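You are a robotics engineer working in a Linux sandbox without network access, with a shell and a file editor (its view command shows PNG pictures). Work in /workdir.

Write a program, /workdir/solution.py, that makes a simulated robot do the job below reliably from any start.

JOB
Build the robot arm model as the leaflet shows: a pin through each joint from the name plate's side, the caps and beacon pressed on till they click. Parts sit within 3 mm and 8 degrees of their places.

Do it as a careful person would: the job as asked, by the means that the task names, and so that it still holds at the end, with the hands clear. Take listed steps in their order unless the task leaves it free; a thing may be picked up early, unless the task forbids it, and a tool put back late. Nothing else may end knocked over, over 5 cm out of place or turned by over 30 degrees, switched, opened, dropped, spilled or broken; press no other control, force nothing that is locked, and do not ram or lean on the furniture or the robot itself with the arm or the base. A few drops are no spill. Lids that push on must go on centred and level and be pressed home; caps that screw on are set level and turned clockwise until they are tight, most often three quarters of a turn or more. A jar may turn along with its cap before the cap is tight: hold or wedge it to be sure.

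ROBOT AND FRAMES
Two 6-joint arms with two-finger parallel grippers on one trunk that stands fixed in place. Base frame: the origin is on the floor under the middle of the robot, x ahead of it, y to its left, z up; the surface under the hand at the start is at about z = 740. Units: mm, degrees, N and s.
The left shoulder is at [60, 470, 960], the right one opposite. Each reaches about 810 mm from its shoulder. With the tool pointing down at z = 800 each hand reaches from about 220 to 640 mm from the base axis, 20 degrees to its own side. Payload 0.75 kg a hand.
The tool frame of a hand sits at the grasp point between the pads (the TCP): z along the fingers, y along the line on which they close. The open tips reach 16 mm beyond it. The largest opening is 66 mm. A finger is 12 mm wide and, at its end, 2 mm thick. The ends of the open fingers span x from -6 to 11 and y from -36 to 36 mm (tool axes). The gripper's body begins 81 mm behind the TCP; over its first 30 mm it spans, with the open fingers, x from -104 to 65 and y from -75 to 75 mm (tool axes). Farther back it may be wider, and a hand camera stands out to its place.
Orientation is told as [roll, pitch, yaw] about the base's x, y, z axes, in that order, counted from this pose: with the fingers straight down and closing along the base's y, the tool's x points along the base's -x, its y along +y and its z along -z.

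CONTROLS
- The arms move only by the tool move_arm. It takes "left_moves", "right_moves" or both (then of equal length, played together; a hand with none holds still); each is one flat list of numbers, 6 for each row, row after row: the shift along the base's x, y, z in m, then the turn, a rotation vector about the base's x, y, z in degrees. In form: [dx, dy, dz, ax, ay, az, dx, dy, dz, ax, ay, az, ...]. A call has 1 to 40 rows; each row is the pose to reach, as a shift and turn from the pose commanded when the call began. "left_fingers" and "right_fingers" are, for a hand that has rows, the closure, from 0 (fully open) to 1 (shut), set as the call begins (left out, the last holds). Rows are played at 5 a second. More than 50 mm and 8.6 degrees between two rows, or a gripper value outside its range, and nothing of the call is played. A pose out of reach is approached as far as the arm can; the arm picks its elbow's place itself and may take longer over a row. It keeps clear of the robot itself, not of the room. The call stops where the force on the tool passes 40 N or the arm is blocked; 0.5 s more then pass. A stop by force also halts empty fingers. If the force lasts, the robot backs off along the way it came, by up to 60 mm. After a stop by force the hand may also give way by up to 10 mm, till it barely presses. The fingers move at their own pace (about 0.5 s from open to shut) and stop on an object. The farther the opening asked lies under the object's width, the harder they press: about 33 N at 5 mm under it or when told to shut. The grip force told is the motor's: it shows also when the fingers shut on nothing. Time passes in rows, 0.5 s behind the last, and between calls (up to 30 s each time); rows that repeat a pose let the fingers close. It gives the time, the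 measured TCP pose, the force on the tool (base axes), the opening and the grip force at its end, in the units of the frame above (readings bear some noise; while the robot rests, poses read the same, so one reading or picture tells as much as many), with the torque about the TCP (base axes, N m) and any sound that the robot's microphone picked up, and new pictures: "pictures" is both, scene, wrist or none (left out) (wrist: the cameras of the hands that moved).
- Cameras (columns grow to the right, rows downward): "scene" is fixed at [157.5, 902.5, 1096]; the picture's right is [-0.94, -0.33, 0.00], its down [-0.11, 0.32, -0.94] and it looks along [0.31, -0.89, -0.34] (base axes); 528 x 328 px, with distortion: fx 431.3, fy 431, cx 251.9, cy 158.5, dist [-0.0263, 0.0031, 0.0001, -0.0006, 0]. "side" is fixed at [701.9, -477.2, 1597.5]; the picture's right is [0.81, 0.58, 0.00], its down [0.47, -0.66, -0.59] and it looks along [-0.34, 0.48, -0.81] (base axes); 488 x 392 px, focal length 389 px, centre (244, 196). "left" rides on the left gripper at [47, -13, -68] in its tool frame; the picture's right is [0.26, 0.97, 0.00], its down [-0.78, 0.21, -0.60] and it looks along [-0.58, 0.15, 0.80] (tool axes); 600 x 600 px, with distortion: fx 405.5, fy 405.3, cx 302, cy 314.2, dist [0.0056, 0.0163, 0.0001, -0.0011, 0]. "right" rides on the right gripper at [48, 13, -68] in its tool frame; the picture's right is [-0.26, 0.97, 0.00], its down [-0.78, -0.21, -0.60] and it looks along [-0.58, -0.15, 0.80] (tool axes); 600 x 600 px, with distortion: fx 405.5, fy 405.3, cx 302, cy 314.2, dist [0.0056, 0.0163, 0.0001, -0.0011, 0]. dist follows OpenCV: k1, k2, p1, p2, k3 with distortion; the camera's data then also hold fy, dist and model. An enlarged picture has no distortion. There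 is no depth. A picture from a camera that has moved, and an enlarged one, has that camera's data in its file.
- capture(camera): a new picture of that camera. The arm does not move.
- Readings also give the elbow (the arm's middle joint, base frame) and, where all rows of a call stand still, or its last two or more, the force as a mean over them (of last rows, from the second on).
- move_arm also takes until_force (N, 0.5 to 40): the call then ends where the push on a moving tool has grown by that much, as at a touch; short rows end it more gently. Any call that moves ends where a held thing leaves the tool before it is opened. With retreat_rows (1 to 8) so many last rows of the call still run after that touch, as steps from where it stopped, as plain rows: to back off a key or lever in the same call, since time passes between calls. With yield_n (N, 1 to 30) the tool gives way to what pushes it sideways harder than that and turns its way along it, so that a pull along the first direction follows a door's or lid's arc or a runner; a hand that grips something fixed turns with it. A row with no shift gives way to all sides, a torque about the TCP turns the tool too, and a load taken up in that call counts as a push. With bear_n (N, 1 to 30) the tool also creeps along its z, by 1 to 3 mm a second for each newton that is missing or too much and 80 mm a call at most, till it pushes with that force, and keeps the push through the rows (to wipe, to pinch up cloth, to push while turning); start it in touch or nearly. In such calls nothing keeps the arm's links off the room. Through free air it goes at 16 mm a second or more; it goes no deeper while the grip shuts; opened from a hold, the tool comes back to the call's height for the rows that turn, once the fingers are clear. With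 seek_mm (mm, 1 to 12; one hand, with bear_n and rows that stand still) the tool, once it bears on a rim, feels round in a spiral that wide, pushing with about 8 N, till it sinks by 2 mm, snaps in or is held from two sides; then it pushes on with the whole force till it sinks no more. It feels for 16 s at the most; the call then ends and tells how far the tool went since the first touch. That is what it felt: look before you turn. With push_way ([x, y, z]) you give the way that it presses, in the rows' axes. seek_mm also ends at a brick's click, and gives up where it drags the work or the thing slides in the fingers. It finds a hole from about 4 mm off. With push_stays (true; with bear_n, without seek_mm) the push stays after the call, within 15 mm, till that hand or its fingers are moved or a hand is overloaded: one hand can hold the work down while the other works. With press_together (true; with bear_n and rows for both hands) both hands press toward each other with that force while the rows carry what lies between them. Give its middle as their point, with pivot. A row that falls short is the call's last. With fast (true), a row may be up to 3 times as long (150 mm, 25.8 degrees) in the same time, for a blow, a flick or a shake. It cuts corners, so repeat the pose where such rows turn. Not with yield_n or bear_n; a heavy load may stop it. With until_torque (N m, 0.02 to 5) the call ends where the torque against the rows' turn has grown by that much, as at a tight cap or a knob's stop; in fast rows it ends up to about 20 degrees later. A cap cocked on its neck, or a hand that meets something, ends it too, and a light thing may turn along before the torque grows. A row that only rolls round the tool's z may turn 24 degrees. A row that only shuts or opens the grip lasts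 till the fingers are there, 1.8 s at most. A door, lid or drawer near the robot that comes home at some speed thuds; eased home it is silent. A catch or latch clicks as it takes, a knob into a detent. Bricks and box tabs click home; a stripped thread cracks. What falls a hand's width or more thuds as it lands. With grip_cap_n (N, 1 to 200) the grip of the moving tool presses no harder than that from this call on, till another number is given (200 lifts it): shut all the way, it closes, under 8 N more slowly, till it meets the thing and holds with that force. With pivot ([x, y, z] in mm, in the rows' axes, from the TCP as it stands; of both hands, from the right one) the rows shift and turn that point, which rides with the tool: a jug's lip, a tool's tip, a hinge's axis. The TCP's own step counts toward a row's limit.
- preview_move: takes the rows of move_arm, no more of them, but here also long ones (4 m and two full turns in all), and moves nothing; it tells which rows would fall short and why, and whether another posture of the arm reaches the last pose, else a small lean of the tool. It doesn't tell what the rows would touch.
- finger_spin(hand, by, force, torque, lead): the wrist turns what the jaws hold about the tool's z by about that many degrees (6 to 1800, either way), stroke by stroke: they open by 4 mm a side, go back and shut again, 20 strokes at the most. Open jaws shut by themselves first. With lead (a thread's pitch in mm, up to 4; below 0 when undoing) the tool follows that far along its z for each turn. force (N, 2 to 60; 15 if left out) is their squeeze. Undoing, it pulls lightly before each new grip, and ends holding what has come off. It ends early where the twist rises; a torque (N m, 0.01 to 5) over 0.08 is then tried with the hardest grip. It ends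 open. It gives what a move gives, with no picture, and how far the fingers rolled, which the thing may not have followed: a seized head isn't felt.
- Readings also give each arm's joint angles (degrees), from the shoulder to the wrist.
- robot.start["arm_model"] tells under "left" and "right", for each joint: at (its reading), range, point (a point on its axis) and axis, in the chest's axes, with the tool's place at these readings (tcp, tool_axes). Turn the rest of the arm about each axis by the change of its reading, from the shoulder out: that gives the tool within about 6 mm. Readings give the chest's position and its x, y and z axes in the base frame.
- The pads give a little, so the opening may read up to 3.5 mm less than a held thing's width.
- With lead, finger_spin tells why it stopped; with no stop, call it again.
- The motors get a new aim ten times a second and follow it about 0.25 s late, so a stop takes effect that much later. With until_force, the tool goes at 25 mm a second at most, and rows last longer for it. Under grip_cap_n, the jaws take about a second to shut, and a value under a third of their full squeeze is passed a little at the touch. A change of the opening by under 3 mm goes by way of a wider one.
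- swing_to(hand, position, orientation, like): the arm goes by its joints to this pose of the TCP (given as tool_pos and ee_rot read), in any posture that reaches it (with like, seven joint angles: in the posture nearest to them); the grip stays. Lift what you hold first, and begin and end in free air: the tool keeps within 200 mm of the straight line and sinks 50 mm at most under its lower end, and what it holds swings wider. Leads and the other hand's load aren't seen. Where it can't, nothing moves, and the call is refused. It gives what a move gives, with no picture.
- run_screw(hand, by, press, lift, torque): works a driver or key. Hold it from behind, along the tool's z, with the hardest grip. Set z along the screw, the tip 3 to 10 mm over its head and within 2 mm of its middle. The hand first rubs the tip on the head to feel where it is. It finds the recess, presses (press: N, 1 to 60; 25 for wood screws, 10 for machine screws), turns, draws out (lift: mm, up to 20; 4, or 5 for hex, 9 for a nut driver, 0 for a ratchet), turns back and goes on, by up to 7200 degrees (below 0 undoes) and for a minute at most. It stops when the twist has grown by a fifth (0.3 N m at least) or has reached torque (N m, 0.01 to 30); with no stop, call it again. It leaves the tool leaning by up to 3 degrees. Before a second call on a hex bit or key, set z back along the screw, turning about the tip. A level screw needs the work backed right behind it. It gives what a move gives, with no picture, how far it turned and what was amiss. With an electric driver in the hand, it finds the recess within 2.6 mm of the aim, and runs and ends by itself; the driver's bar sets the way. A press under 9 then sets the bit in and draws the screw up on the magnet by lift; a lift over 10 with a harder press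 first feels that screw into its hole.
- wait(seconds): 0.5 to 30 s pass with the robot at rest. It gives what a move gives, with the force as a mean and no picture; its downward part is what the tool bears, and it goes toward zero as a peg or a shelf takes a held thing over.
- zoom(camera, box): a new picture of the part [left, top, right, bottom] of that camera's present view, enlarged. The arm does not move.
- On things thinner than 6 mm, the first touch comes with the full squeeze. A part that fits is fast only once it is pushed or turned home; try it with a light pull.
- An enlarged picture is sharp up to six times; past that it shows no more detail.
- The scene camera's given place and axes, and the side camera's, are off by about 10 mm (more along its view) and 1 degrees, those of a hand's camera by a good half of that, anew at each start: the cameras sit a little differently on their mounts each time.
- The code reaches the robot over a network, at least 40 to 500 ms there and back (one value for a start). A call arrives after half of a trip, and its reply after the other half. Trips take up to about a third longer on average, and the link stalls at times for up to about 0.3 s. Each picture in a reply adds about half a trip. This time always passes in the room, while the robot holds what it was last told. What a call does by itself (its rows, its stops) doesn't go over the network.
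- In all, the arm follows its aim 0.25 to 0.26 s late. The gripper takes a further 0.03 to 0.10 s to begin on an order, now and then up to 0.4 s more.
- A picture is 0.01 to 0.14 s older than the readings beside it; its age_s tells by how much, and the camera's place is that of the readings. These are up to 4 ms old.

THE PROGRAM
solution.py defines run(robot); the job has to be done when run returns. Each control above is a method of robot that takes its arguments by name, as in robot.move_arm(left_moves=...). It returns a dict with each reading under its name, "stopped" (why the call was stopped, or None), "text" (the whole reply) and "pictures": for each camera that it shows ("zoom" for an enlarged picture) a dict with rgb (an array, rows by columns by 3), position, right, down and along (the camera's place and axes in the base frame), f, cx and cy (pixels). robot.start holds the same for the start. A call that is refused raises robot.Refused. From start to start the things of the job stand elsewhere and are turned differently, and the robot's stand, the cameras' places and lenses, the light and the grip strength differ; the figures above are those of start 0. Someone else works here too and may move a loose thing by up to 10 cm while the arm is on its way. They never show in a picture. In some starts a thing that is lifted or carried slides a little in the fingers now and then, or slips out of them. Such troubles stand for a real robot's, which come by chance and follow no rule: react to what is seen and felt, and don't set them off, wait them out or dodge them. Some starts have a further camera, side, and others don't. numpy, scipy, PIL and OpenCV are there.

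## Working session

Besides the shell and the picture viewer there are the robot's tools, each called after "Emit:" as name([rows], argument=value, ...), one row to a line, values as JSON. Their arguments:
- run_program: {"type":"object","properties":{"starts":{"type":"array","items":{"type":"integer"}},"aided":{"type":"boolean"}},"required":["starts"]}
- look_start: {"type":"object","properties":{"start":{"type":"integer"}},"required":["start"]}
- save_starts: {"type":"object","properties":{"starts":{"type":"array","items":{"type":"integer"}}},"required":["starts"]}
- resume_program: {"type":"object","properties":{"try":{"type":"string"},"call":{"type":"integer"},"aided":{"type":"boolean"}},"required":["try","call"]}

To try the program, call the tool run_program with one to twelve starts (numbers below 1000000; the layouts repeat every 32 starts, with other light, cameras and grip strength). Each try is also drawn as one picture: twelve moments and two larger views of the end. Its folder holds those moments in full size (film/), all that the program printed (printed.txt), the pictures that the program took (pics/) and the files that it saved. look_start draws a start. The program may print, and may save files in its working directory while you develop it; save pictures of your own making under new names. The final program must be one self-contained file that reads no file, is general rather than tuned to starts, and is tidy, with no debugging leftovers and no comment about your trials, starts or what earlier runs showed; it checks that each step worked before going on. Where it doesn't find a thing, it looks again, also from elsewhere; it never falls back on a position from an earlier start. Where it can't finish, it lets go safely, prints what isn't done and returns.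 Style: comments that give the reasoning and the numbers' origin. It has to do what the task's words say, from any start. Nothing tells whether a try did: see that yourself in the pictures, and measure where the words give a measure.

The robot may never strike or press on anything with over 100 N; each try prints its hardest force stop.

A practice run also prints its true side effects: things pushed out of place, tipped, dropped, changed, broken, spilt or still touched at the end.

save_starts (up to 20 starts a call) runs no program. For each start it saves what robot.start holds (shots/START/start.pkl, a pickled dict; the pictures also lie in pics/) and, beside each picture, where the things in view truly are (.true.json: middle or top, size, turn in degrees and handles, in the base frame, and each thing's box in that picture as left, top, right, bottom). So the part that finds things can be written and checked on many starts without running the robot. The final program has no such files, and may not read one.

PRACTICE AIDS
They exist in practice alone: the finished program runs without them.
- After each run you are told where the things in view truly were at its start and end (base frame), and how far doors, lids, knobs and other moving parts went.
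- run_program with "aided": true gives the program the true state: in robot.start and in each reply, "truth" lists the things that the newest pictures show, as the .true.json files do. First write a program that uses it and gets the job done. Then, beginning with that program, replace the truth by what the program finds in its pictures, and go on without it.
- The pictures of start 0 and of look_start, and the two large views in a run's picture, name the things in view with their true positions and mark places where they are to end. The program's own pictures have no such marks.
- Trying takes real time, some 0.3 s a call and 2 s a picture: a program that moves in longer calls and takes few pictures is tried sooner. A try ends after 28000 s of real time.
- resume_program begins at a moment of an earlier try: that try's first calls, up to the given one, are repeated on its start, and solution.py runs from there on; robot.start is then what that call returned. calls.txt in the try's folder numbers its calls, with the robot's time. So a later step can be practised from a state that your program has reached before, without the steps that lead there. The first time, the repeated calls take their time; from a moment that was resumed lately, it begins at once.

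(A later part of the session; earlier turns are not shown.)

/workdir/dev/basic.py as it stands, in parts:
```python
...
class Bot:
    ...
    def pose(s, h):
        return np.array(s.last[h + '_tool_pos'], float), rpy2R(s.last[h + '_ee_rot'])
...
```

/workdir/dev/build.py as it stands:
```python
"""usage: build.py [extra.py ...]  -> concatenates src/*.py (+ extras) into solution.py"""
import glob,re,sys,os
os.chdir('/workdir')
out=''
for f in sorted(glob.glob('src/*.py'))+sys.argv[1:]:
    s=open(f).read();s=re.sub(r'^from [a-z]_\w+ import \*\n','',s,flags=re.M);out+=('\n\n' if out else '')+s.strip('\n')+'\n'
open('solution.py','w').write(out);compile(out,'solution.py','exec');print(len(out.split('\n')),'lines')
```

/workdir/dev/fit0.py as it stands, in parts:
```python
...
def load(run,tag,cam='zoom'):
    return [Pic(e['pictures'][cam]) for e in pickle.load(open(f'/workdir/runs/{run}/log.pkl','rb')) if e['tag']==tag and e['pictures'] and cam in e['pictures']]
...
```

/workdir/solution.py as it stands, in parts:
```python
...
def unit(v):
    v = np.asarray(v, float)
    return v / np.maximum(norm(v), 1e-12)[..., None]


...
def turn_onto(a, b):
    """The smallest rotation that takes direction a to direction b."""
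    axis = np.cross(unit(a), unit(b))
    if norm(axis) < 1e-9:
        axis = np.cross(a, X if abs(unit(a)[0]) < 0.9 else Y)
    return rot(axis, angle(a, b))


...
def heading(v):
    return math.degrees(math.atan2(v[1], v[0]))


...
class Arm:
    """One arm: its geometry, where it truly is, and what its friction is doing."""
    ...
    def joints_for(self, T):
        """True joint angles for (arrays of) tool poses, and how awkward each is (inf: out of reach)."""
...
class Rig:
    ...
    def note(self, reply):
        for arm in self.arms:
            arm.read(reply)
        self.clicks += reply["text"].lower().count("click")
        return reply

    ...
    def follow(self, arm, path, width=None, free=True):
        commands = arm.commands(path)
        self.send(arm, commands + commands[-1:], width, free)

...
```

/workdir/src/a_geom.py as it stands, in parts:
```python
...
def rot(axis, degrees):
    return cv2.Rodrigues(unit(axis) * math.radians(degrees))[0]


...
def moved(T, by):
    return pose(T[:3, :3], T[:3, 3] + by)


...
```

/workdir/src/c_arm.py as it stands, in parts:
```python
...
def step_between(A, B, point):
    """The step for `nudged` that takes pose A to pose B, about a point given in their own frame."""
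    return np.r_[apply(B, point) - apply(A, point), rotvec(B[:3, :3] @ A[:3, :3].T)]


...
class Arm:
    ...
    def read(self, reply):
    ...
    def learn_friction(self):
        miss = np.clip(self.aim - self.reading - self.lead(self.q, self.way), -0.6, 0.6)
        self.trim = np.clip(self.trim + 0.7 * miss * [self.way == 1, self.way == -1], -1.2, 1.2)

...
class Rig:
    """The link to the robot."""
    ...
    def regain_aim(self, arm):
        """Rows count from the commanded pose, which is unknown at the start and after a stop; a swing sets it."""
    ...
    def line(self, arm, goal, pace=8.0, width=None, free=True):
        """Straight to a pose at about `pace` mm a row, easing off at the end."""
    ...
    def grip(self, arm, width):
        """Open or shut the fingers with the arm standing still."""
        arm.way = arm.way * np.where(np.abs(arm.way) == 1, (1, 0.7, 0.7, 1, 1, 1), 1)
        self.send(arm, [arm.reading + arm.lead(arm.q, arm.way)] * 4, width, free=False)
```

View /workdir/start0/pics/000_side.png

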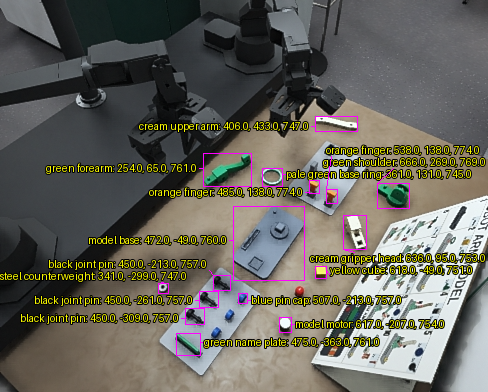

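```bash
cd /workdir && ls pics runs/012_start1/* runs/003_start0/pics runs/004_start0/pics runs/005_start0/pics | head -150; ls shots/0 shots/0/pics; python -c "
import json
d=json.load(open('shots/0/pics/000_side.true.json')) if False else None
import glob
f=glob.glob('shots/0/**/*side*.true.json',recursive=True)[0]
print(open(f).read()[:3500])
"
```

```text
runs/012_start1/calls.txt
runs/012_start1/film.png
runs/012_start1/printed.txt
runs/012_start1/solution.py

pics:
l1.png
l2.png
l3.png
l4.png
sides.png

runs/003_start0/pics:
000_left.json
000_left.png
000_right.json
000_right.png
000_scene.json
000_scene.png
000_side.json
000_side.png
001_right.json
001_right.png
002_zoom.json
002_zoom.png

runs/004_start0/pics:
000_left.json
000_left.png
000_right.json
000_right.png
000_scene.json
000_scene.png
000_side.json
000_side.png
002_zoom.json
002_zoom.png
003_zoom.json
003_zoom.png
004_zoom.json
004_zoom.png
005_zoom.json
005_zoom.png
006_zoom.json
006_zoom.png
007_zoom.json
007_zoom.png
008_zoom.json
008_zoom.png
009_zoom.json
009_zoom.png
010_zoom.json
010_zoom.png
011_zoom.json
011_zoom.png
013_right.json
013_right.png
014_zoom.json
014_zoom.png
015_zoom.json
015_zoom.png
016_right.json
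016_right.png
017_zoom.json
017_zoom.png

runs/005_start0/pics:
000_left.json
000_left.png
000_right.json
000_right.png
000_scene.json
000_scene.png
000_side.json
000_side.png
003_right.json
003_right.png
005_zoom.json
005_zoom.png
007_right.json
007_right.png
009_zoom.json
009_zoom.png
012_right.json
012_right.png
014_zoom.json
014_zoom.png
018_right.json
018_right.png
019_zoom.json
019_zoom.png
021_right.json
021_right.png
023_zoom.json
023_zoom.png
026_right.json
026_right.png
027_zoom.json
027_zoom.png
031_right.json
031_right.png
032_zoom.json
032_zoom.png
036_right.json
036_right.png
037_zoom.json
037_zoom.png
041_right.json
041_right.png
042_zoom.json
042_zoom.png
046_right.json
046_right.png
047_zoom.json
047_zoom.png
051_right.json
051_right.png
052_zoom.json
052_zoom.png
056_right.json
056_right.png
057_zoom.json
057_zoom.png
061_right.json
061_right.png
062_zoom.json
062_zoom.png
065_right.json
065_right.png
067_zoom.json
067_zoom.png

runs/012_start1/film:
00_0s.png
01_0s.png
02_0s.png
03_7s.png
04_7s.png
05_7s.png
06_7s.png
07_7s.png
08_7s.png
09_11s.png
10_11s.png
11_11s.png

runs/012_start1/pics:
000_left.json
000_left.png
000_right.json
shots/0:
pics
start.pkl

shots/0/pics:
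000_left.json
000_left.png
000_left.true.json
000_right.json
000_right.png
000_right.true.json
000_scene.json
000_scene.png
000_scene.true.json
000_side.json
000_side.png
000_side.true.json
{"time_s": 0.0, "things": [{"name": "model base", "centre": [472.0, -49.0, 760.0], "size": [194.0, 100.0, 40.0], "yaw": -89.0, "tilt": 0, "foot_top_z": [740.0, 780.0], "box": [233, 206, 304, 280]}, {"name": "pale green base ring", "centre": [361.0, 131.0, 745.0], "size": [58.0, 58.0, 10.0], "yaw": -95.0, "tilt": 0, "foot_top_z": [740.0, 750.0], "box": [262, 168, 282, 186]}, {"name": "green shoulder", "centre": [666.0, 269.0, 769.0], "size": [82.0, 54.0, 57.0], "yaw": -6.0, "tilt": 0, "foot_top_z": [740.0, 797.0], "box": [377, 183, 409, 208]}, {"name": "model motor", "centre": [617.0, -207.0, 754.0], "size": [24.0, 24.0, 29.0], "yaw": 30.0, "tilt": 0, "foot_top_z": [740.0, 769.0], "box": [279, 317, 291, 332]}, {"name": "cream upper arm", "centre": [406.0, 433.0, 747.0], "size": [42.0, 14.0, 128.0], "yaw": 121.0, "tilt": 90, "foot_top_z": [740.0, 754.0], "box": [315, 116, 357, 131]}, {"name": "green forearm", "centre": [254.0, 65.0, 761.0], "size": [149.0, 27.0, 55.0], "yaw": 72.0, "tilt": 10, "foot_top_z": [721.0, 800.0], "box": [203, 153, 251, 186]}, {"name": "steel counterweight", "centre": [341.0, -299.0, 747.0], "size": [20.0, 20.0, 14.0], "yaw": 76.0, "tilt": 0, "foot_top_z": [740.0, 754.0], "box": [158, 283, 168, 293]}, {"name": "cream gripper head", "centre": [636.0, 95.0, 753.0], "size": [80.0, 27.0, 40.0], "yaw": -38.0, "tilt": 18, "foot_top_z": [721.0, 784.0], "box": [343, 215, 366, 249]}, {"name": "orange finger", "centre": [485.0, 138.0, 774.0], "size": [12.0, 24.0, 57.0], "yaw": -90.0, "tilt": 0, "foot_top_z": [746.0, 803.0], "box": [309, 180, 319, 193]}, {"name": "orange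 finger", "centre": [538.0, 138.0, 774.0], "size": [12.0, 24.0, 57.0], "yaw": -90.0, "tilt": 0, "foot_top_z": [746.0, 803.0], "box": [326, 189, 337, 203]}, {"name": "black joint pin", "centre": [450.0, -213.0, 757.0], "size": [22.0, 22.0, 43.0], "yaw": -90.0, "tilt": 90, "foot_top_z": [746.0, 768.0], "box": [213, 275, 230, 290]}, {"name": "black joint pin", "centre": [450.0, -261.0, 757.0], "size": [22.0, 22.0, 43.0], "yaw": -90.0, "tilt": 90, "foot_top_z": [746.0, 768.0], "box": [199, 291, 218, 307]}, {"name": "black joint pin", "centre": [450.0, -309.0, 757.0], "size": [22.0, 22.0, 43.0], "yaw": -90.0, "tilt": 90, "foot_top_z": [746.0, 768.0], "box": [185, 308, 204, 324]}, {"name": "yellow cube", "centre": [618.0, -49.0, 751.0], "size": [22.0, 22.0, 22.0], "yaw": 34.0, "tilt": 0, "foot_top_z": [740.0, 762.0], "box": [315, 266, 326, 278]}, {"name": "green name plate", "centre": [475.0, -363.0, 761.0], "size": [60.0, 5.0, 30.0], "yaw": 0.0, "tilt": 0, "foot_top_z": [746.0, 776.0], "box": [176, 333, 200, 355]}, {"name": "blue pin cap", "centre": [507.0, -213.0, 757.0], "size": [22.0, 22.0, 11.0], "yaw": -90.0, "tilt": 90, "foot_top_z": [746.0, 768.0], "box": [238, 293, 247, 303]}]}
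```

```bash
cd /workdir && cat dev/mont.py; ls runs/012_start1/pics; python dev/mont.py -c 3 -s 600 -o pics/l1.png runs/012_start1/pics/00[1-9]_*.png runs/012_start5/pics/00[1-9]_left.png; python dev/mont.py -c 2 -s 600 -o pics/l2.png runs/004_start0/pics/014_zoom.png runs/004_start0/pics/015_zoom.png runs/003_start0/pics/002_zoom.png runs/004_start0/pics/017_zoom.png
```

```text
import sys
from PIL import Image, ImageDraw
def mont(files,out,cols=3,rot=False,size=None,label=True):
    ims=[Image.open(f).convert('RGB') for f in files]
    if rot: ims=[i.rotate(180) for i in ims]
    if size: ims=[i.resize((size,int(size*i.height/i.width)),Image.LANCZOS) for i in ims]
    w=max(i.width for i in ims);h=max(i.height for i in ims)
    W=Image.new('RGB',(w*min(cols,len(ims)),h*((len(ims)+cols-1)//cols)))
    for k,i in enumerate(ims):
        if label: ImageDraw.Draw(i).text((3,3),files[k].split('/')[-1],fill=(255,0,255))
        W.paste(i,(w*(k%cols),h*(k//cols)))
    W.save(out)
if __name__=='__main__':
    import argparse
    a=argparse.ArgumentParser();a.add_argument('files',nargs='+');a.add_argument('-o',default='/workdir/pics/m.png');a.add_argument('-c',type=int,default=3);a.add_argument('-r',action='store_true');a.add_argument('-s',type=int)
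    a=a.parse_args();mont(a.files,a.o,a.c,a.r,a.s)
000_left.json
000_left.png
000_right.json
000_right.png
000_scene.json
000_scene.png
000_side.json
000_side.png
003_left.json
003_left.png
003_right.json
003_right.png
007_left.json
007_left.png
007_right.json
007_right.png
```

View /workdir/pics/l1.png

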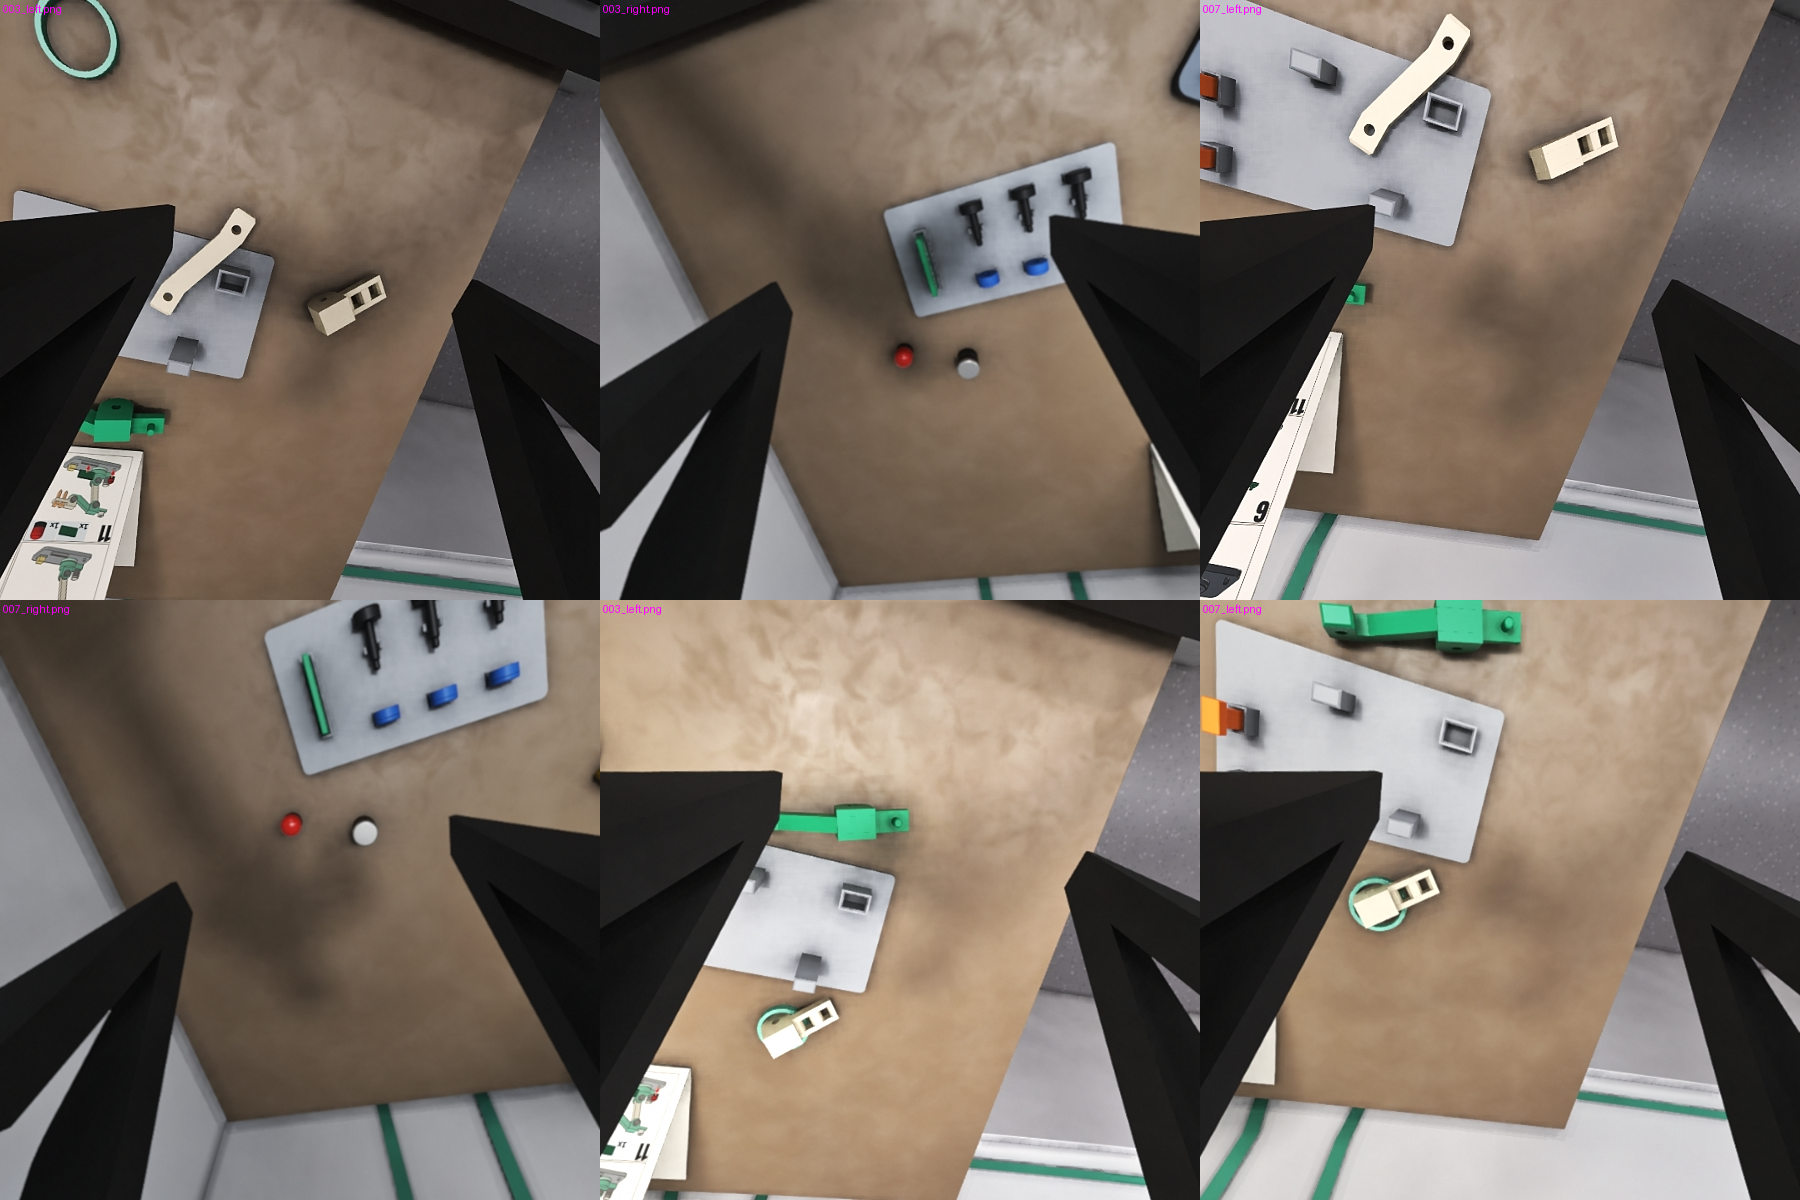

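View /workdir/pics/l2.png

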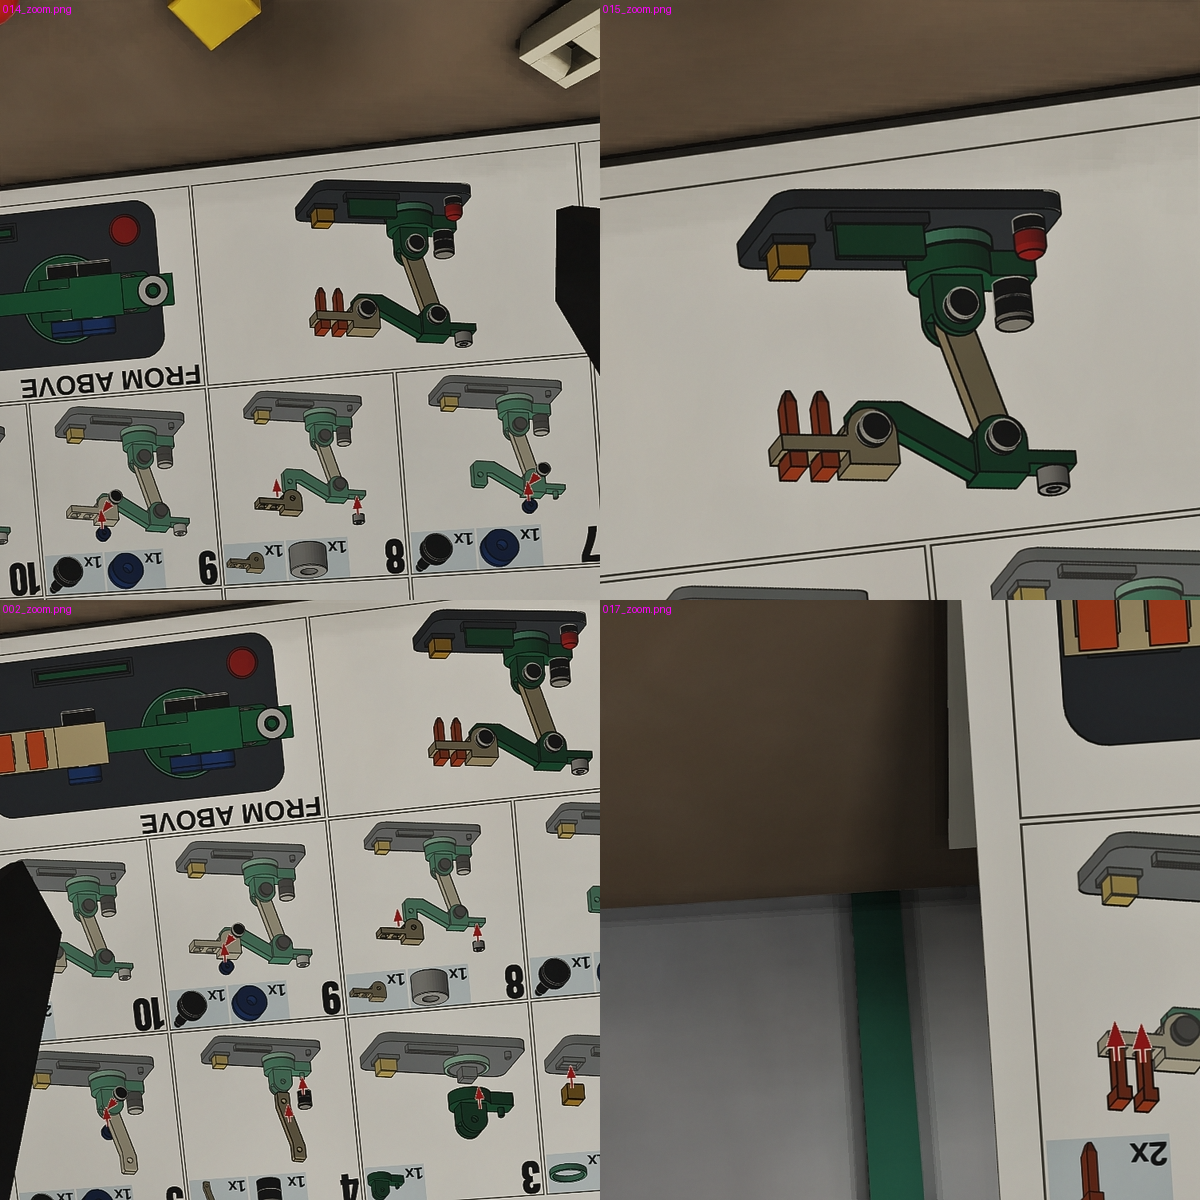

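```bash
cd /workdir && cat dev/t2.py | head -12; cat dev/f7.py; cat dev/c1.py; python - <<'E'
import json,glob
import numpy as np
for s in range(32):
    D={}
    for f in glob.glob(f'shots/{s}/pics/*.true.json'):
        for t in json.load(open(f))['things']: D[t['name']]=t
    print(s,' '.join(f"{k.split()[-1][:5]}({D[k]['centre'][0]:.0f},{D[k]['centre'][1]:.0f},{D[k]['yaw']:.0f})" for k in ('model base','green shoulder','cream upper arm','green forearm','cream gripper head') if k in D))
E
```

```text
from f6 import *
OFF={'left':np.array([1.01,0.33,-0.06,-3.06,-0.17,2.]),'right':np.array([1.4,0.99,-1.02,-4.86,1.41,1.37])}
MO={'left':np.array([-1.94,-2.7,-0.73,-0.36,-0.35,-0.27]),'right':np.array([-3.77,-2.88,8.69,0.02,-0.02,0.11])}
def tw(x): return pose(Rotation.from_rotvec(x[3:],degrees=True).as_matrix(),x[:3])
def cal(e,h,cam):
    p=Pic(e['pictures'][cam]);a,R=basic.fk(h,basic.joints(e,h)+OFF[h]);p.T=pose(R,a)@nominal(h)@tw(MO[h]);return p
def ortho(p,z,x0,x1,y0,y1,s):
    x,y=np.meshgrid(np.arange(x1,x0,-s),np.arange(y1,y0,-s),indexing='ij');P=apply(inv(p.T),np.c_[x.ravel(),y.ravel(),np.full(x.size,z)]);uv=p.proj(P).reshape(*x.shape,2).astype(np.float32)
    im=cv2.remap(p.rgb,uv[...,0],uv[...,1],cv2.INTER_LINEAR);g=50 if s<1 else 100
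    for v in range(-1000,1200,g):
        cv2.line(im,(0,int((x1-v)/s)),(2000,int((x1-v)/s)),(0,255,255));cv2.putText(im,str(v),(0,int((x1-v)/s)),0,.4,(255,255,0));cv2.line(im,(int((y1-v)/s),0),(int((y1-v)/s),2000),(0,255,255));cv2.putText(im,str(v),(int((y1-v)/s),10),0,.4,(255,255,0))
    return im
from f6 import *
from scipy.optimize import least_squares
D=pickle.load(open('/tmp/cal.pkl','rb'))
def tw(x): return pose(Rotation.from_rotvec(x[3:],degrees=True).as_matrix(),x[:3])
for (run,h),rows in D.items():
    for i,r in enumerate(rows): r['dir']=np.sign(r['q']-rows[i-1]['q']) if i else np.zeros(6)
    rows=[r for r in rows[1:] if r['ok']>.65]
    for mode in ('off','off+back','off+back+world'):
        def res(x):
            out=[x[:6]/20,x[6:12]/[20,20,20,3,3,3],x[12:18]/(5 if 'back' in mode else 1e-3),x[18:24]/([50,50,50,10,10,10] if 'world' in mode else [.5,.5,.01,.01,.01,.5])]
            for r in rows:
                p,R=basic.fk(h,r['q']+x[:6]+x[12:18]*r['dir']);Tt=shift(450,0,740)@tw(x[18:24])@shift(-450,0,-740)@pose(R,p);M=nominal(h)@tw(x[6:12]);Tm=r['C']@inv(M)
                out.append(np.r_[Tt[:3,3]-Tm[:3,3],3*rotvec(Tt@inv(Tm))])
            return np.concatenate(out)
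        s=least_squares(res,np.zeros(24));e=s.fun[24:].reshape(-1,6)/[1,1,1,3,3,3]
        print(run,h,mode,'rms',e.std(0),'\n   off',s.x[:6],'mount',s.x[6:12],'back',s.x[12:18],'W',s.x[18:])
from fit0 import *
P=[pickle.load(open(f'../shots/{s}/start.pkl','rb'))['pictures'][h]['rgb'] for s in range(32) for h in ('left','right')]
acc=np.zeros((4,700,700,4));T=[]
for rgb in P:
    b=cv2.GaussianBlur(rgb.astype(np.float32),(0,0),1);L=np.log(b+12);F=np.dstack([L[...,0]-L[...,2],L[...,1]-(L[...,0]+L[...,2])/2,L.mean(2)])
    flat=cv2.morphologyEx(L,cv2.MORPH_GRADIENT,np.ones((3,3))).max(2)<.12
    m=(F[...,0]>.15)&(F[...,0]<.9)&(np.abs(F[...,1])<.15)&(F[...,2]>4.2);t=np.median(F[m],0);T.append(t)
    for k,(G,j,sc) in enumerate(((F,1,400),(F-t*[1,1,1]+[.42,0,0],1,400),(F-t+[.42,0,0],2,150))):
        u=(G[flat][:,0]*300+350).astype(int);v=(450-G[flat][:,j]*sc-(j==2)*150).astype(int);ok=(u>=0)&(u<700)&(v>=0)&(v<700);np.add.at(acc[k],(v[ok],u[ok]),np.c_[b[flat][ok],np.ones(ok.sum())])
T=np.array(T);print(T.mean(0),T.std(0),T.min(0),T.max(0))
ims=[]
for a in acc[:3]:
    c=a[...,:3]/np.maximum(a[...,3:],1);c=c/np.maximum(c.max(2,keepdims=True),1)*np.minimum(np.log1p(a[...,3:])/7+.15,1)*255;c=c.astype(np.uint8);c[:,50::60]//=2;c[:,50::60]+=30;c[50::80]+=30;ims.append(c)
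cv2.imwrite('/tmp/a.png',np.hstack(ims)[...,::-1])
sheet([p[::-1,::-1] for p in P[::2][:24]],'/tmp/b.png',8,240)
0 base(472,-49,-89) shoul(666,269,-6) arm(406,433,121) forea(254,65,72) head(636,95,-38)
1 base(331,-27,57) shoul(493,-9,179) arm(421,286,-109) forea(614,206,-86) head(426,438,127)
2 base(408,-3,-5) shoul(635,218,-60) arm(603,26,-145) forea(436,274,167) head(374,218,22)
3 base(483,-8,-179) shoul(550,-187,-3) arm(617,70,-101) forea(739,285,156) head(342,266,172)
4 base(520,-59,-11) shoul(649,122,108) arm(306,45,-78) forea(518,373,-127) head(389,169,-70)
5 base(473,-26,-93) shoul(351,57,46) arm(604,21,164) forea(382,292,-77) head(613,296,121)
6 base(373,-72,30) shoul(632,50,-131) arm(393,203,161) forea(452,340,84) head(606,230,-68)
7 base(505,-45,-92) shoul(641,101,139) arm(496,108,-104) forea(652,339,15) head(327,85,-150)
8 base(521,-8,177) shoul(324,81,90) arm(282,226,-172) forea(704,288,63) head(649,172,94)
9 base(550,-22,126) shoul(353,42,70) arm(368,185,141) forea(728,289,-56) head(565,336,-133)
10 base(419,-38,158) shoul(655,96,78) arm(457,127,20) forea(666,355,99) head(656,235,-16)
11 base(564,-16,141) shoul(615,187,-88) arm(606,413,90) forea(306,170,-106) head(483,221,61)
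12 base(492,-112,-144) shoul(357,180,-51) arm(327,51,-86) forea(428,292,87) head(665,241,-51)
13 base(422,-54,163) shoul(588,155,-108) arm(377,329,104) forea(464,384,-99) head(626,357,96)
14 base(477,-50,-76) shoul(608,2,-1) arm(724,348,78) forea(395,243,159) head(643,184,95)
15 base(391,-22,126) shoul(725,321,-162) arm(302,338,-135) forea(635,86,69) head(372,330,21)
16 base(491,-31,-77) shoul(627,102,69) arm(379,399,91) forea(562,303,123) head(647,-43,-106)
17 base(579,-10,-142) shoul(385,-84,-113) arm(310,264,52) forea(647,244,45) head(479,222,-109)
18 base(500,-30,-87) shoul(625,172,7) arm(487,324,-2) forea(702,366,12) head(377,66,70)
19 base(435,-41,-6) shoul(595,-189,91) arm(651,303,-47) forea(401,363,4) head(711,167,22)
20 base(346,-78,175) shoul(630,108,-119) arm(637,228,172) forea(382,209,9) head(372,77,-89)
21 base(409,9,13) shoul(620,-2,22) arm(637,103,158) forea(295,250,81) head(634,208,10)
22 base(443,-66,-174) shoul(624,-9,37) arm(443,423,82) forea(297,189,-138) head(620,160,-53)
23 base(359,-51,-40) shoul(632,130,176) arm(566,411,-56) forea(379,288,-158) head(366,168,-180)
24 base(571,-5,-151) shoul(617,205,-82) arm(481,309,143) forea(382,34,-111) head(539,390,104)
25 base(412,-75,9) shoul(632,352,-90) arm(532,392,-41) forea(583,-71,74) head(596,104,-127)
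26 base(571,-119,-32) shoul(667,88,95) arm(359,191,84) forea(373,-54,-149) head(535,209,26)
27 base(495,-6,-163) shoul(756,291,90) arm(290,263,23) forea(536,207,16) head(544,383,-141)
28 base(501,-109,-85) shoul(553,109,-86) arm(299,101,-100) forea(405,320,-174) head(716,220,87)
29 base(482,-8,-88) shoul(664,204,100) arm(513,263,60) forea(294,61,123) head(579,-2,-131)
30 base(502,-48,-87) shoul(617,66,179) arm(375,198,99) forea(709,325,6) head(531,159,-135)
31 base(442,20,172) shoul(655,-16,-53) arm(613,377,179) forea(298,201,-16) head(712,153,-78)
```

```bash
cd /workdir && cat > dev/x1.py <<'E'
def run(robot):
    rig=Rig(robot)
    rig.left.offsets=np.array([1.01,0.33,-0.06,-3.06,-0.17,2.])*rig.left.signs
    rig.right.offsets=np.array([1.4,0.99,-1.02,-4.86,1.41,1.37])*rig.right.signs
    for a in rig.arms: rig.regain_aim(a)
    D=np.diag([-1.,1,-1])
    for a in rig.arms: rig.line(a,pose(D,(330,330*a.side,1020)),30)
    a=rig.right
    # grip the post (closing along the model's x), lift, turn, set down
    R=rot(Z,1)@rot(Y,-25)@D
    T=pose(R,(471.4,-13.8,781))
    rig.line(a,moved(T,(0,0,90)),25,width=45);rig.line(a,T,6);rig.grip(a,0);print(a.width,a.force)
    r=robot.wait(seconds=1);print(r['text'])
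    rig.line(a,moved(T,(0,0,70)),4);print(a.width,a.force)
    r=robot.wait(seconds=1);print(r['text']);robot.capture(camera='right');robot.zoom(camera='scene',box=[150,100,350,300])
    T2=pose(rot(Z,50)@R,(350,-60,781))
    rig.line(a,moved(T2,(0,0,70)),8);robot.zoom(camera='scene',box=[150,100,350,300])
    rig.line(a,T2,4,free=False);rig.grip(a,50);rig.line(a,moved(T2,(0,0,120)),15)
E
python dev/build.py dev/x1.py
```

```text
674 lines
```

Emit:
run_program(starts=[0], aided=true)

```text
start 0: the program crashed; ended at 26 s after 10 calls; force stops 0; side effects: arm base is still touched; picture: runs/015_start0/film.png
truly, at the start (base frame, mm): model base middle [472.0, -49.0, 760.0], turned -89.0 degrees; pale green base ring middle [361.0, 131.0, 745.0], turned -95.0 degrees; green shoulder middle [666.0, 269.0, 769.0], turned -6.0 degrees; model motor middle [617.0, -207.0, 754.0], turned 30.0 degrees; cream upper arm middle [406.0, 433.0, 747.0], turned 121.0 degrees; green forearm middle [254.0, 65.0, 761.0], turned 72.0 degrees; steel counterweight middle [341.0, -299.0, 747.0], turned 76.0 degrees; cream gripper head middle [636.0, 95.0, 753.0], turned -38.0 degrees; orange finger middle [485.0, 138.0, 774.0], turned -90.0 degrees; orange finger middle [538.0, 138.0, 774.0], turned -90.0 degrees; black joint pin middle [450.0, -213.0, 757.0], turned -90.0 degrees; black joint pin middle [450.0, -261.0, 757.0], turned -90.0 degrees; black joint pin middle [450.0, -309.0, 757.0], turned -90.0 degrees; yellow cube middle [618.0, -49.0, 751.0], turned 34.0 degrees; green name plate middle [475.0, -363.0, 761.0], turned 0.0 degrees; blue pin cap middle [507.0, -213.0, 757.0], turned -90.0 degrees
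truly, at the end (base frame, mm): model base middle [461.0, -57.0, 765.0], turned -90.0 degrees; pale green base ring middle [361.0, 131.0, 745.0], turned -95.0 degrees; green shoulder middle [666.0, 269.0, 769.0], turned -6.0 degrees; model motor middle [617.0, -207.0, 754.0], turned 30.0 degrees; cream upper arm middle [406.0, 433.0, 747.0], turned 121.0 degrees; green forearm middle [254.0, 65.0, 761.0], turned 72.0 degrees; steel counterweight middle [341.0, -299.0, 747.0], turned 76.0 degrees; cream gripper head middle [636.0, 95.0, 753.0], turned -38.0 degrees; orange finger middle [485.0, 138.0, 774.0], turned -90.0 degrees; orange finger middle [538.0, 138.0, 774.0], turned -90.0 degrees; black joint pin middle [450.0, -213.0, 757.0], turned -90.0 degrees; black joint pin middle [450.0, -261.0, 757.0], turned -90.0 degrees; black joint pin middle [450.0, -309.0, 757.0], turned -90.0 degrees; yellow cube middle [618.0, -49.0, 751.0], turned 34.0 degrees; green name plate middle [475.0, -363.0, 761.0], turned 0.0 degrees; blue pin cap middle [507.0, -213.0, 757.0], turned -90.0 degrees
20.0 [-2.1 -2.2  4.4]
t: 21.0
left_tool_pos: [324.5, 326.8, 1023.7]
left_ee_rot: [-2.8, 1.1, -0.6]
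left_contact_force: [1.9, -1.9, -0.6]
left_mean force: [2.58, -1.46, -0.2]
left_torque: [-0.02, -0.04, 0.02]
left_width: 66.2
left_grip_force: 0.0
left_joint angles: [26.4, -10.7, 0.0, 108.9, 3.1, 81.6, 25.3]
left_elbow: [60.0, 470.4, 1262.4]
right_tool_pos: [471.6, -15.0, 782.5]
right_ee_rot: [3.4, -22.4, -1.7]
right_contact_force: [-2.4, -3.0, 4.8]
right_mean force: [-1.93, -2.99, 4.48]
right_torque: [0.17, 0.18, 0.11]
right_width: 20.0
right_grip_force: 32.8
right_joint angles: [53.0, 55.3, 0.0, 57.3, -20.1, 53.1, 64.1]
right_elbow: [232.1, -246.8, 1082.4]
chest position: [-0.1, -0.2, 960.1]
chest axes: [[1.0, 0.0, 0.0001], [0.0, 1.0, 0.0001], [-0.0001, -0.0001, 1.0]]
Traceback (most recent call last):
  File "solution.py", line 669, in run
    rig.line(a,moved(T,(0,0,70)),4);print(a.width,a.force)
    ~~~~~~~~^^^^^^^^^^^^^^^^^^^^^^^
  File "solution.py", line 638, in line
    self.follow(arm, path, width, free)
    ~~~~~~~~~~~^^^^^^^^^^^^^^^^^^^^^^^^
  File "solution.py", line 627, in follow
    self.send(arm, commands + commands[-1:], width, free)
    ~~~~~~~~~^^^^^^^^^^^^^^^^^^^^^^^^^^^^^^^^^^^^^^^^^^^^
  File "solution.py", line 621, in send
    raise Trouble(f"the {arm.name} arm was stopped: {reply['stopped'] or 'out of reach'}")
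<run_path>.Trouble: the right arm was stopped: stopped in row 17 (right hand): the arm was blocked; the commanded pose is now the measured one
```

View /workdir/runs/015_start0/film.png

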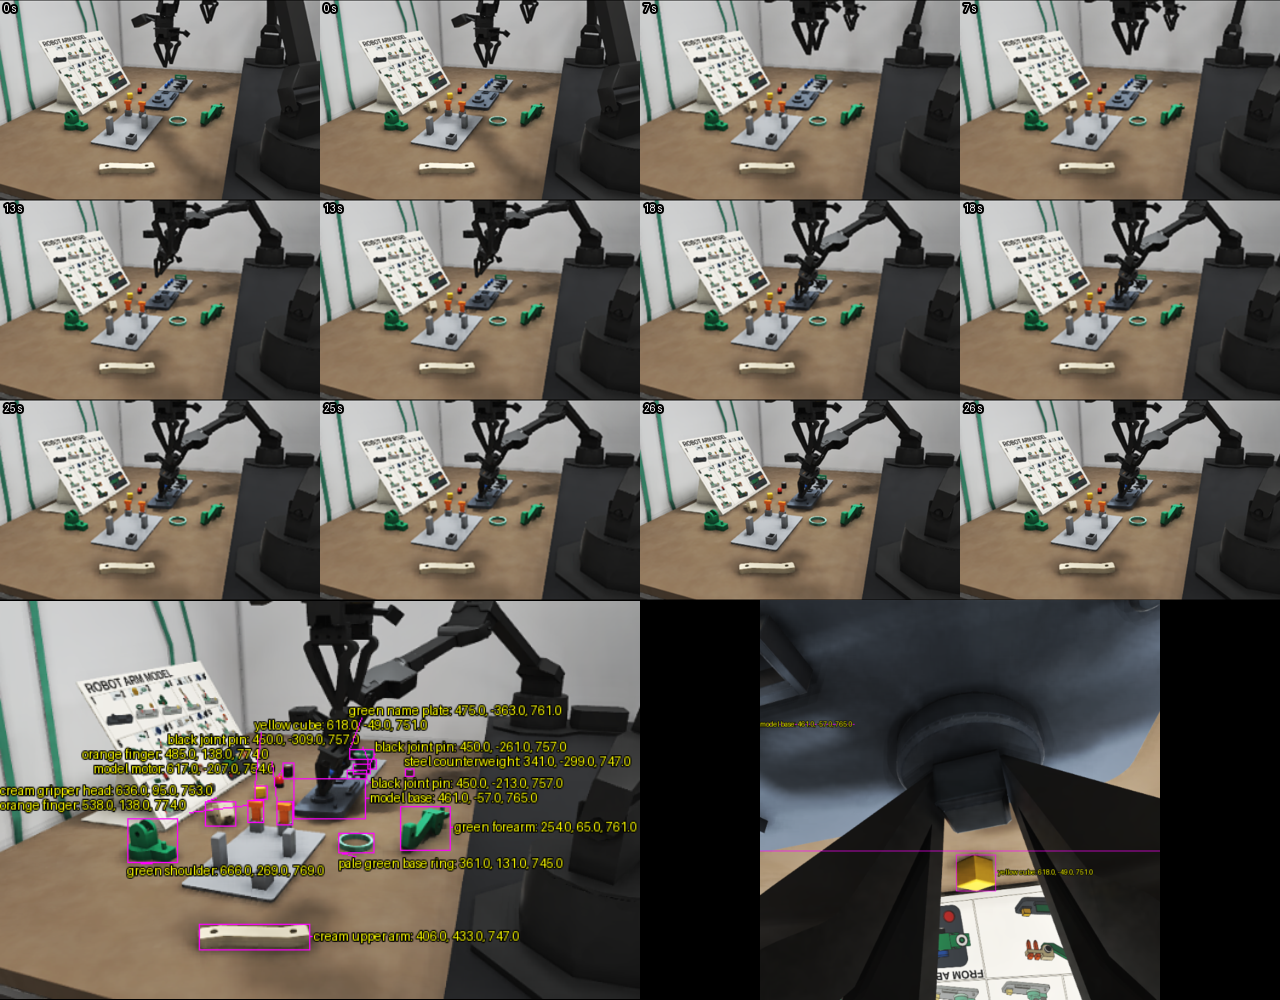

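```bash
cd /workdir && cut -c1-400 runs/015_start0/calls.txt | tail -5
```

```text
6 17.8 s move_arm
7 19.3 s move_arm
8 21.0 s wait
9 25.1 s move_arm
10 26.0 s swing_to
```

```bash
cd /workdir && cat > dev/x1.py <<'E'
def run(robot):
    np.set_printoptions(precision=1,suppress=True)
    rig=Rig(robot)
    rig.left.offsets=np.array([1.01,0.33,-0.06,-3.06,-0.17,2.])*rig.left.signs
    rig.right.offsets=np.array([1.4,0.99,-1.02,-4.86,1.41,1.37])*rig.right.signs
    for a in rig.arms: rig.regain_aim(a)
    D=np.diag([-1.,1,-1])
    for a in rig.arms: rig.line(a,pose(D,(330,330*a.side,1020)),30)
    a=rig.right
    R=rot(Z,1)@rot(Y,-25)@D
    T=pose(R,(471.4,-13.8,781))
    rig.line(a,moved(T,(0,0,90)),25,width=45);rig.line(a,T,6);rig.grip(a,0);print(a.width,a.force)
    try:
      for yaw,p in ((0,(420,-40,781)),(0,(350,-60,781)),(25,(340,-60,781)),(50,(340,-60,781)),(90,(340,-60,781))):
        T2=pose(rot(Z,yaw)@R,p)
        rig.line(a,T2,6,free=False);print(a.width,a.force,step_between(T2,a.tool,np.zeros(3)),robot.wait(seconds=.5)['right_torque'])
    except Trouble as e: print(e)
    rig.grip(a,50);rig.line(a,moved(a.tool,(0,0,120)),15)
E
python dev/build.py dev/x1.py
```

```text
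674 lines
```

Emit:
run_program(starts=[0], aided=true)

```text
start 0: the program ran to its end; ended at 48 s after 19 calls; force stops 0; side effects: none; picture: runs/016_start0/film.png
truly, at the start (base frame, mm): model base middle [472.0, -49.0, 760.0], turned -89.0 degrees; pale green base ring middle [361.0, 131.0, 745.0], turned -95.0 degrees; green shoulder middle [666.0, 269.0, 769.0], turned -6.0 degrees; model motor middle [617.0, -207.0, 754.0], turned 30.0 degrees; cream upper arm middle [406.0, 433.0, 747.0], turned 121.0 degrees; green forearm middle [254.0, 65.0, 761.0], turned 72.0 degrees; steel counterweight middle [341.0, -299.0, 747.0], turned 76.0 degrees; cream gripper head middle [636.0, 95.0, 753.0], turned -38.0 degrees; orange finger middle [485.0, 138.0, 774.0], turned -90.0 degrees; orange finger middle [538.0, 138.0, 774.0], turned -90.0 degrees; black joint pin middle [450.0, -213.0, 757.0], turned -90.0 degrees; black joint pin middle [450.0, -261.0, 757.0], turned -90.0 degrees; black joint pin middle [450.0, -309.0, 757.0], turned -90.0 degrees; yellow cube middle [618.0, -49.0, 751.0], turned 34.0 degrees; green name plate middle [475.0, -363.0, 761.0], turned 0.0 degrees; blue pin cap middle [507.0, -213.0, 757.0], turned -90.0 degrees
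truly, at the end (base frame, mm): model base middle [380.0, -61.0, 760.0], turned -1.0 degrees; pale green base ring middle [361.0, 131.0, 745.0], turned -95.0 degrees; green shoulder middle [666.0, 269.0, 769.0], turned -6.0 degrees; model motor middle [617.0, -207.0, 754.0], turned 30.0 degrees; cream upper arm middle [406.0, 433.0, 747.0], turned 121.0 degrees; green forearm middle [254.0, 65.0, 761.0], turned 72.0 degrees; steel counterweight middle [341.0, -299.0, 747.0], turned 76.0 degrees; cream gripper head middle [636.0, 95.0, 753.0], turned -38.0 degrees; orange finger middle [485.0, 138.0, 774.0], turned -90.0 degrees; orange finger middle [538.0, 138.0, 774.0], turned -90.0 degrees; black joint pin middle [446.0, -222.0, 757.0], turned -87.0 degrees; black joint pin middle [448.0, -270.0, 757.0], turned -87.0 degrees; black joint pin middle [450.0, -318.0, 757.0], turned -87.0 degrees; yellow cube middle [618.0, -49.0, 751.0], turned 34.0 degrees; green name plate middle [477.0, -370.0, 761.0], turned 3.0 degrees; blue pin cap middle [502.0, -219.0, 757.0], turned -87.0 degrees
19.7 [-1.3 -2.   3.9]
19.7 [ 6.8  9.3 -2.5] [ 2.3 -1.5  1.3  0.  -0.5  0.1] [-0.08, -0.17, -0.01]
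19.7 [ 4.7  6.3 -3. ] [ 4.5 -0.4  1.6  0.1 -0.4  0.1] [-0.33, -0.03, 0.08]
20.1 [ 2.4  4.8 -0.4] [ 2.4 -1.1  1.7  0.4  0.1 -0.8] [-0.32, 0.02, -0.23]
19.9 [ 2.4  4.7 -3.5] [ 1.4 -0.9  1.3  0.1  0.2 -0.5] [0.15, 0.03, 0.01]
19.7 [-4.7 -4.4  3.5] [ 3.1  1.   1.2  0.1  0.  -0.8] [0.19, 0.09, -0.18]
```

```bash
cd /workdir
cat runs/005_start0/pics/003_right.json; echo; cat runs/005_start0/pics/005_zoom.json; echo
cat > dev/sv.py <<'E'
def facing(arm, eye, target, roll=0.0):
    look = unit(np.asarray(target, float) - eye)
    R = rot(Z, heading(eye - arm.shoulder) + roll) @ np.diag([-1.0, 1, -1])
    R = turn_onto(R @ (-0.23, 0.06 * arm.side, 1), look) @ R
    return pose(R, eye - R @ arm.design_mount[:3, 3])
SURVEY = [((330, 130, 1140), (450, -20, 740), 20), ((250, 70, 1090), (450, -20, 740), 75), ((440, 190, 1090), (450, -20, 740), -40),
          ((300, 120, 1170), (740, 0, 850), 50), ((480, 180, 1140), (620, 110, 740), 35), ((520, 330, 1140), (620, 330, 740), 15),
          ((400, 260, 1160), (450, 240, 740), -60), ((280, 350, 1170), (330, 350, 740), 30), ((260, 130, 1160), (310, 80, 740), 60)]
E
cat > dev/x1.py <<'E'
import pickle
def run(robot):
    rig=Rig(robot);L=[]
    for a in rig.arms: rig.regain_aim(a)
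    D=np.diag([-1.,1,-1])
    def go(a,T):
        q=a.joints_for(T)[0];rig.follow(a,np.linspace(a.q,q,4)[1:])
    for a in rig.arms: go(a,pose(D,(280,450*a.side,1080)))
    for a in rig.arms:
        m=np.array([1,a.side,1])
        for e,t,r in SURVEY:
            go(a,facing(a,e*m,t*m,r*a.side));r=rig.note(robot.zoom(camera=a.name,box=[0,0,600,600]));p=r['pictures']['zoom']
            L.append(dict(arm=a.name,reading=a.reading,width=a.width,shot={**p,'rgb':cv2.imencode('.png',p['rgb'])[1]},truth=r.get('truth')))
        go(a,pose(D,(280,450*a.side,1080)))
    pickle.dump(L,open('log.pkl','wb'))
E
python dev/build.py dev/sv.py dev/x1.py; python - <<'E'
from solution import *
np.set_printoptions(precision=0,suppress=True)
a=Arm('left')
for e,t,r in SURVEY:
    T=facing(a,np.array(e),t,r);print(a.joints_for(T),T[:3,3])
E
df -h /workdir | tail -1
```

```text
{"position": [460.6, -51.8, 950.1], "right": [0.695, 0.7189, 0.0129], "down": [0.718, -0.6948, 0.0397], "along": [0.0376, -0.0183, -0.9991], "f": 405.5, "cx": 302.0, "cy": 314.2, "fy": 405.3, "dist": [0.0056, 0.0163, 0.0001, -0.0011, 0], "model": "radial", "age_s": 0.049}
{"position": [460.6, -51.8, 950.2], "right": [0.6951, 0.7188, 0.0132], "down": [0.718, -0.6949, 0.0398], "along": [0.0378, -0.0182, -0.9991], "f": 514.9, "cx": 301.8, "cy": 317.8, "age_s": 0.022}
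681 lines
(array([-46.,  18.,  63.,  -8.,  85., -12.]), array(0.)) [ 380.   96. 1082.]
(array([-60.,   7.,  89.,   6.,  60., -67.]), array(0.)) [ 314.   67. 1036.]
(array([-34.,  30.,  54., -18.,  90.,  44.]), array(0.)) [ 456.  126. 1039.]
(array([-58.,   1.,  81.,  26.,  63., -52.]), array(0.)) [ 381.  110. 1150.]
(array([-29.,  44.,  18.,  -8., 106., -29.]), array(inf)) [ 535.  176. 1077.]
(array([-14.,  48.,  11.,  -3., 119., -13.]), array(inf)) [ 569.  337. 1072.]
(array([-39.,  18.,  62.,  11., 104.,  53.]), array(0.)) [ 417.  225. 1086.]
(array([-19., -11.,  96.,  -6., 100., -21.]), array(0.)) [ 319.  359. 1097.]
(array([-50.,   9.,  74., -11.,  93., -49.]), array(0.)) [ 300.  129. 1086.]
/dev/vda        252G  2.1G   80G   3% /
```

```bash
cd /workdir && sed -i 's/(480, 180, 1140)/(430, 190, 1140)/; s/(520, 330, 1140)/(460, 330, 1140)/' dev/sv.py && sed -i 's/self.trim + 0.7 \* miss/self.trim + 0.3 * miss/' src/c_arm.py && python dev/build.py dev/sv.py dev/x1.py
```

```text
681 lines
```

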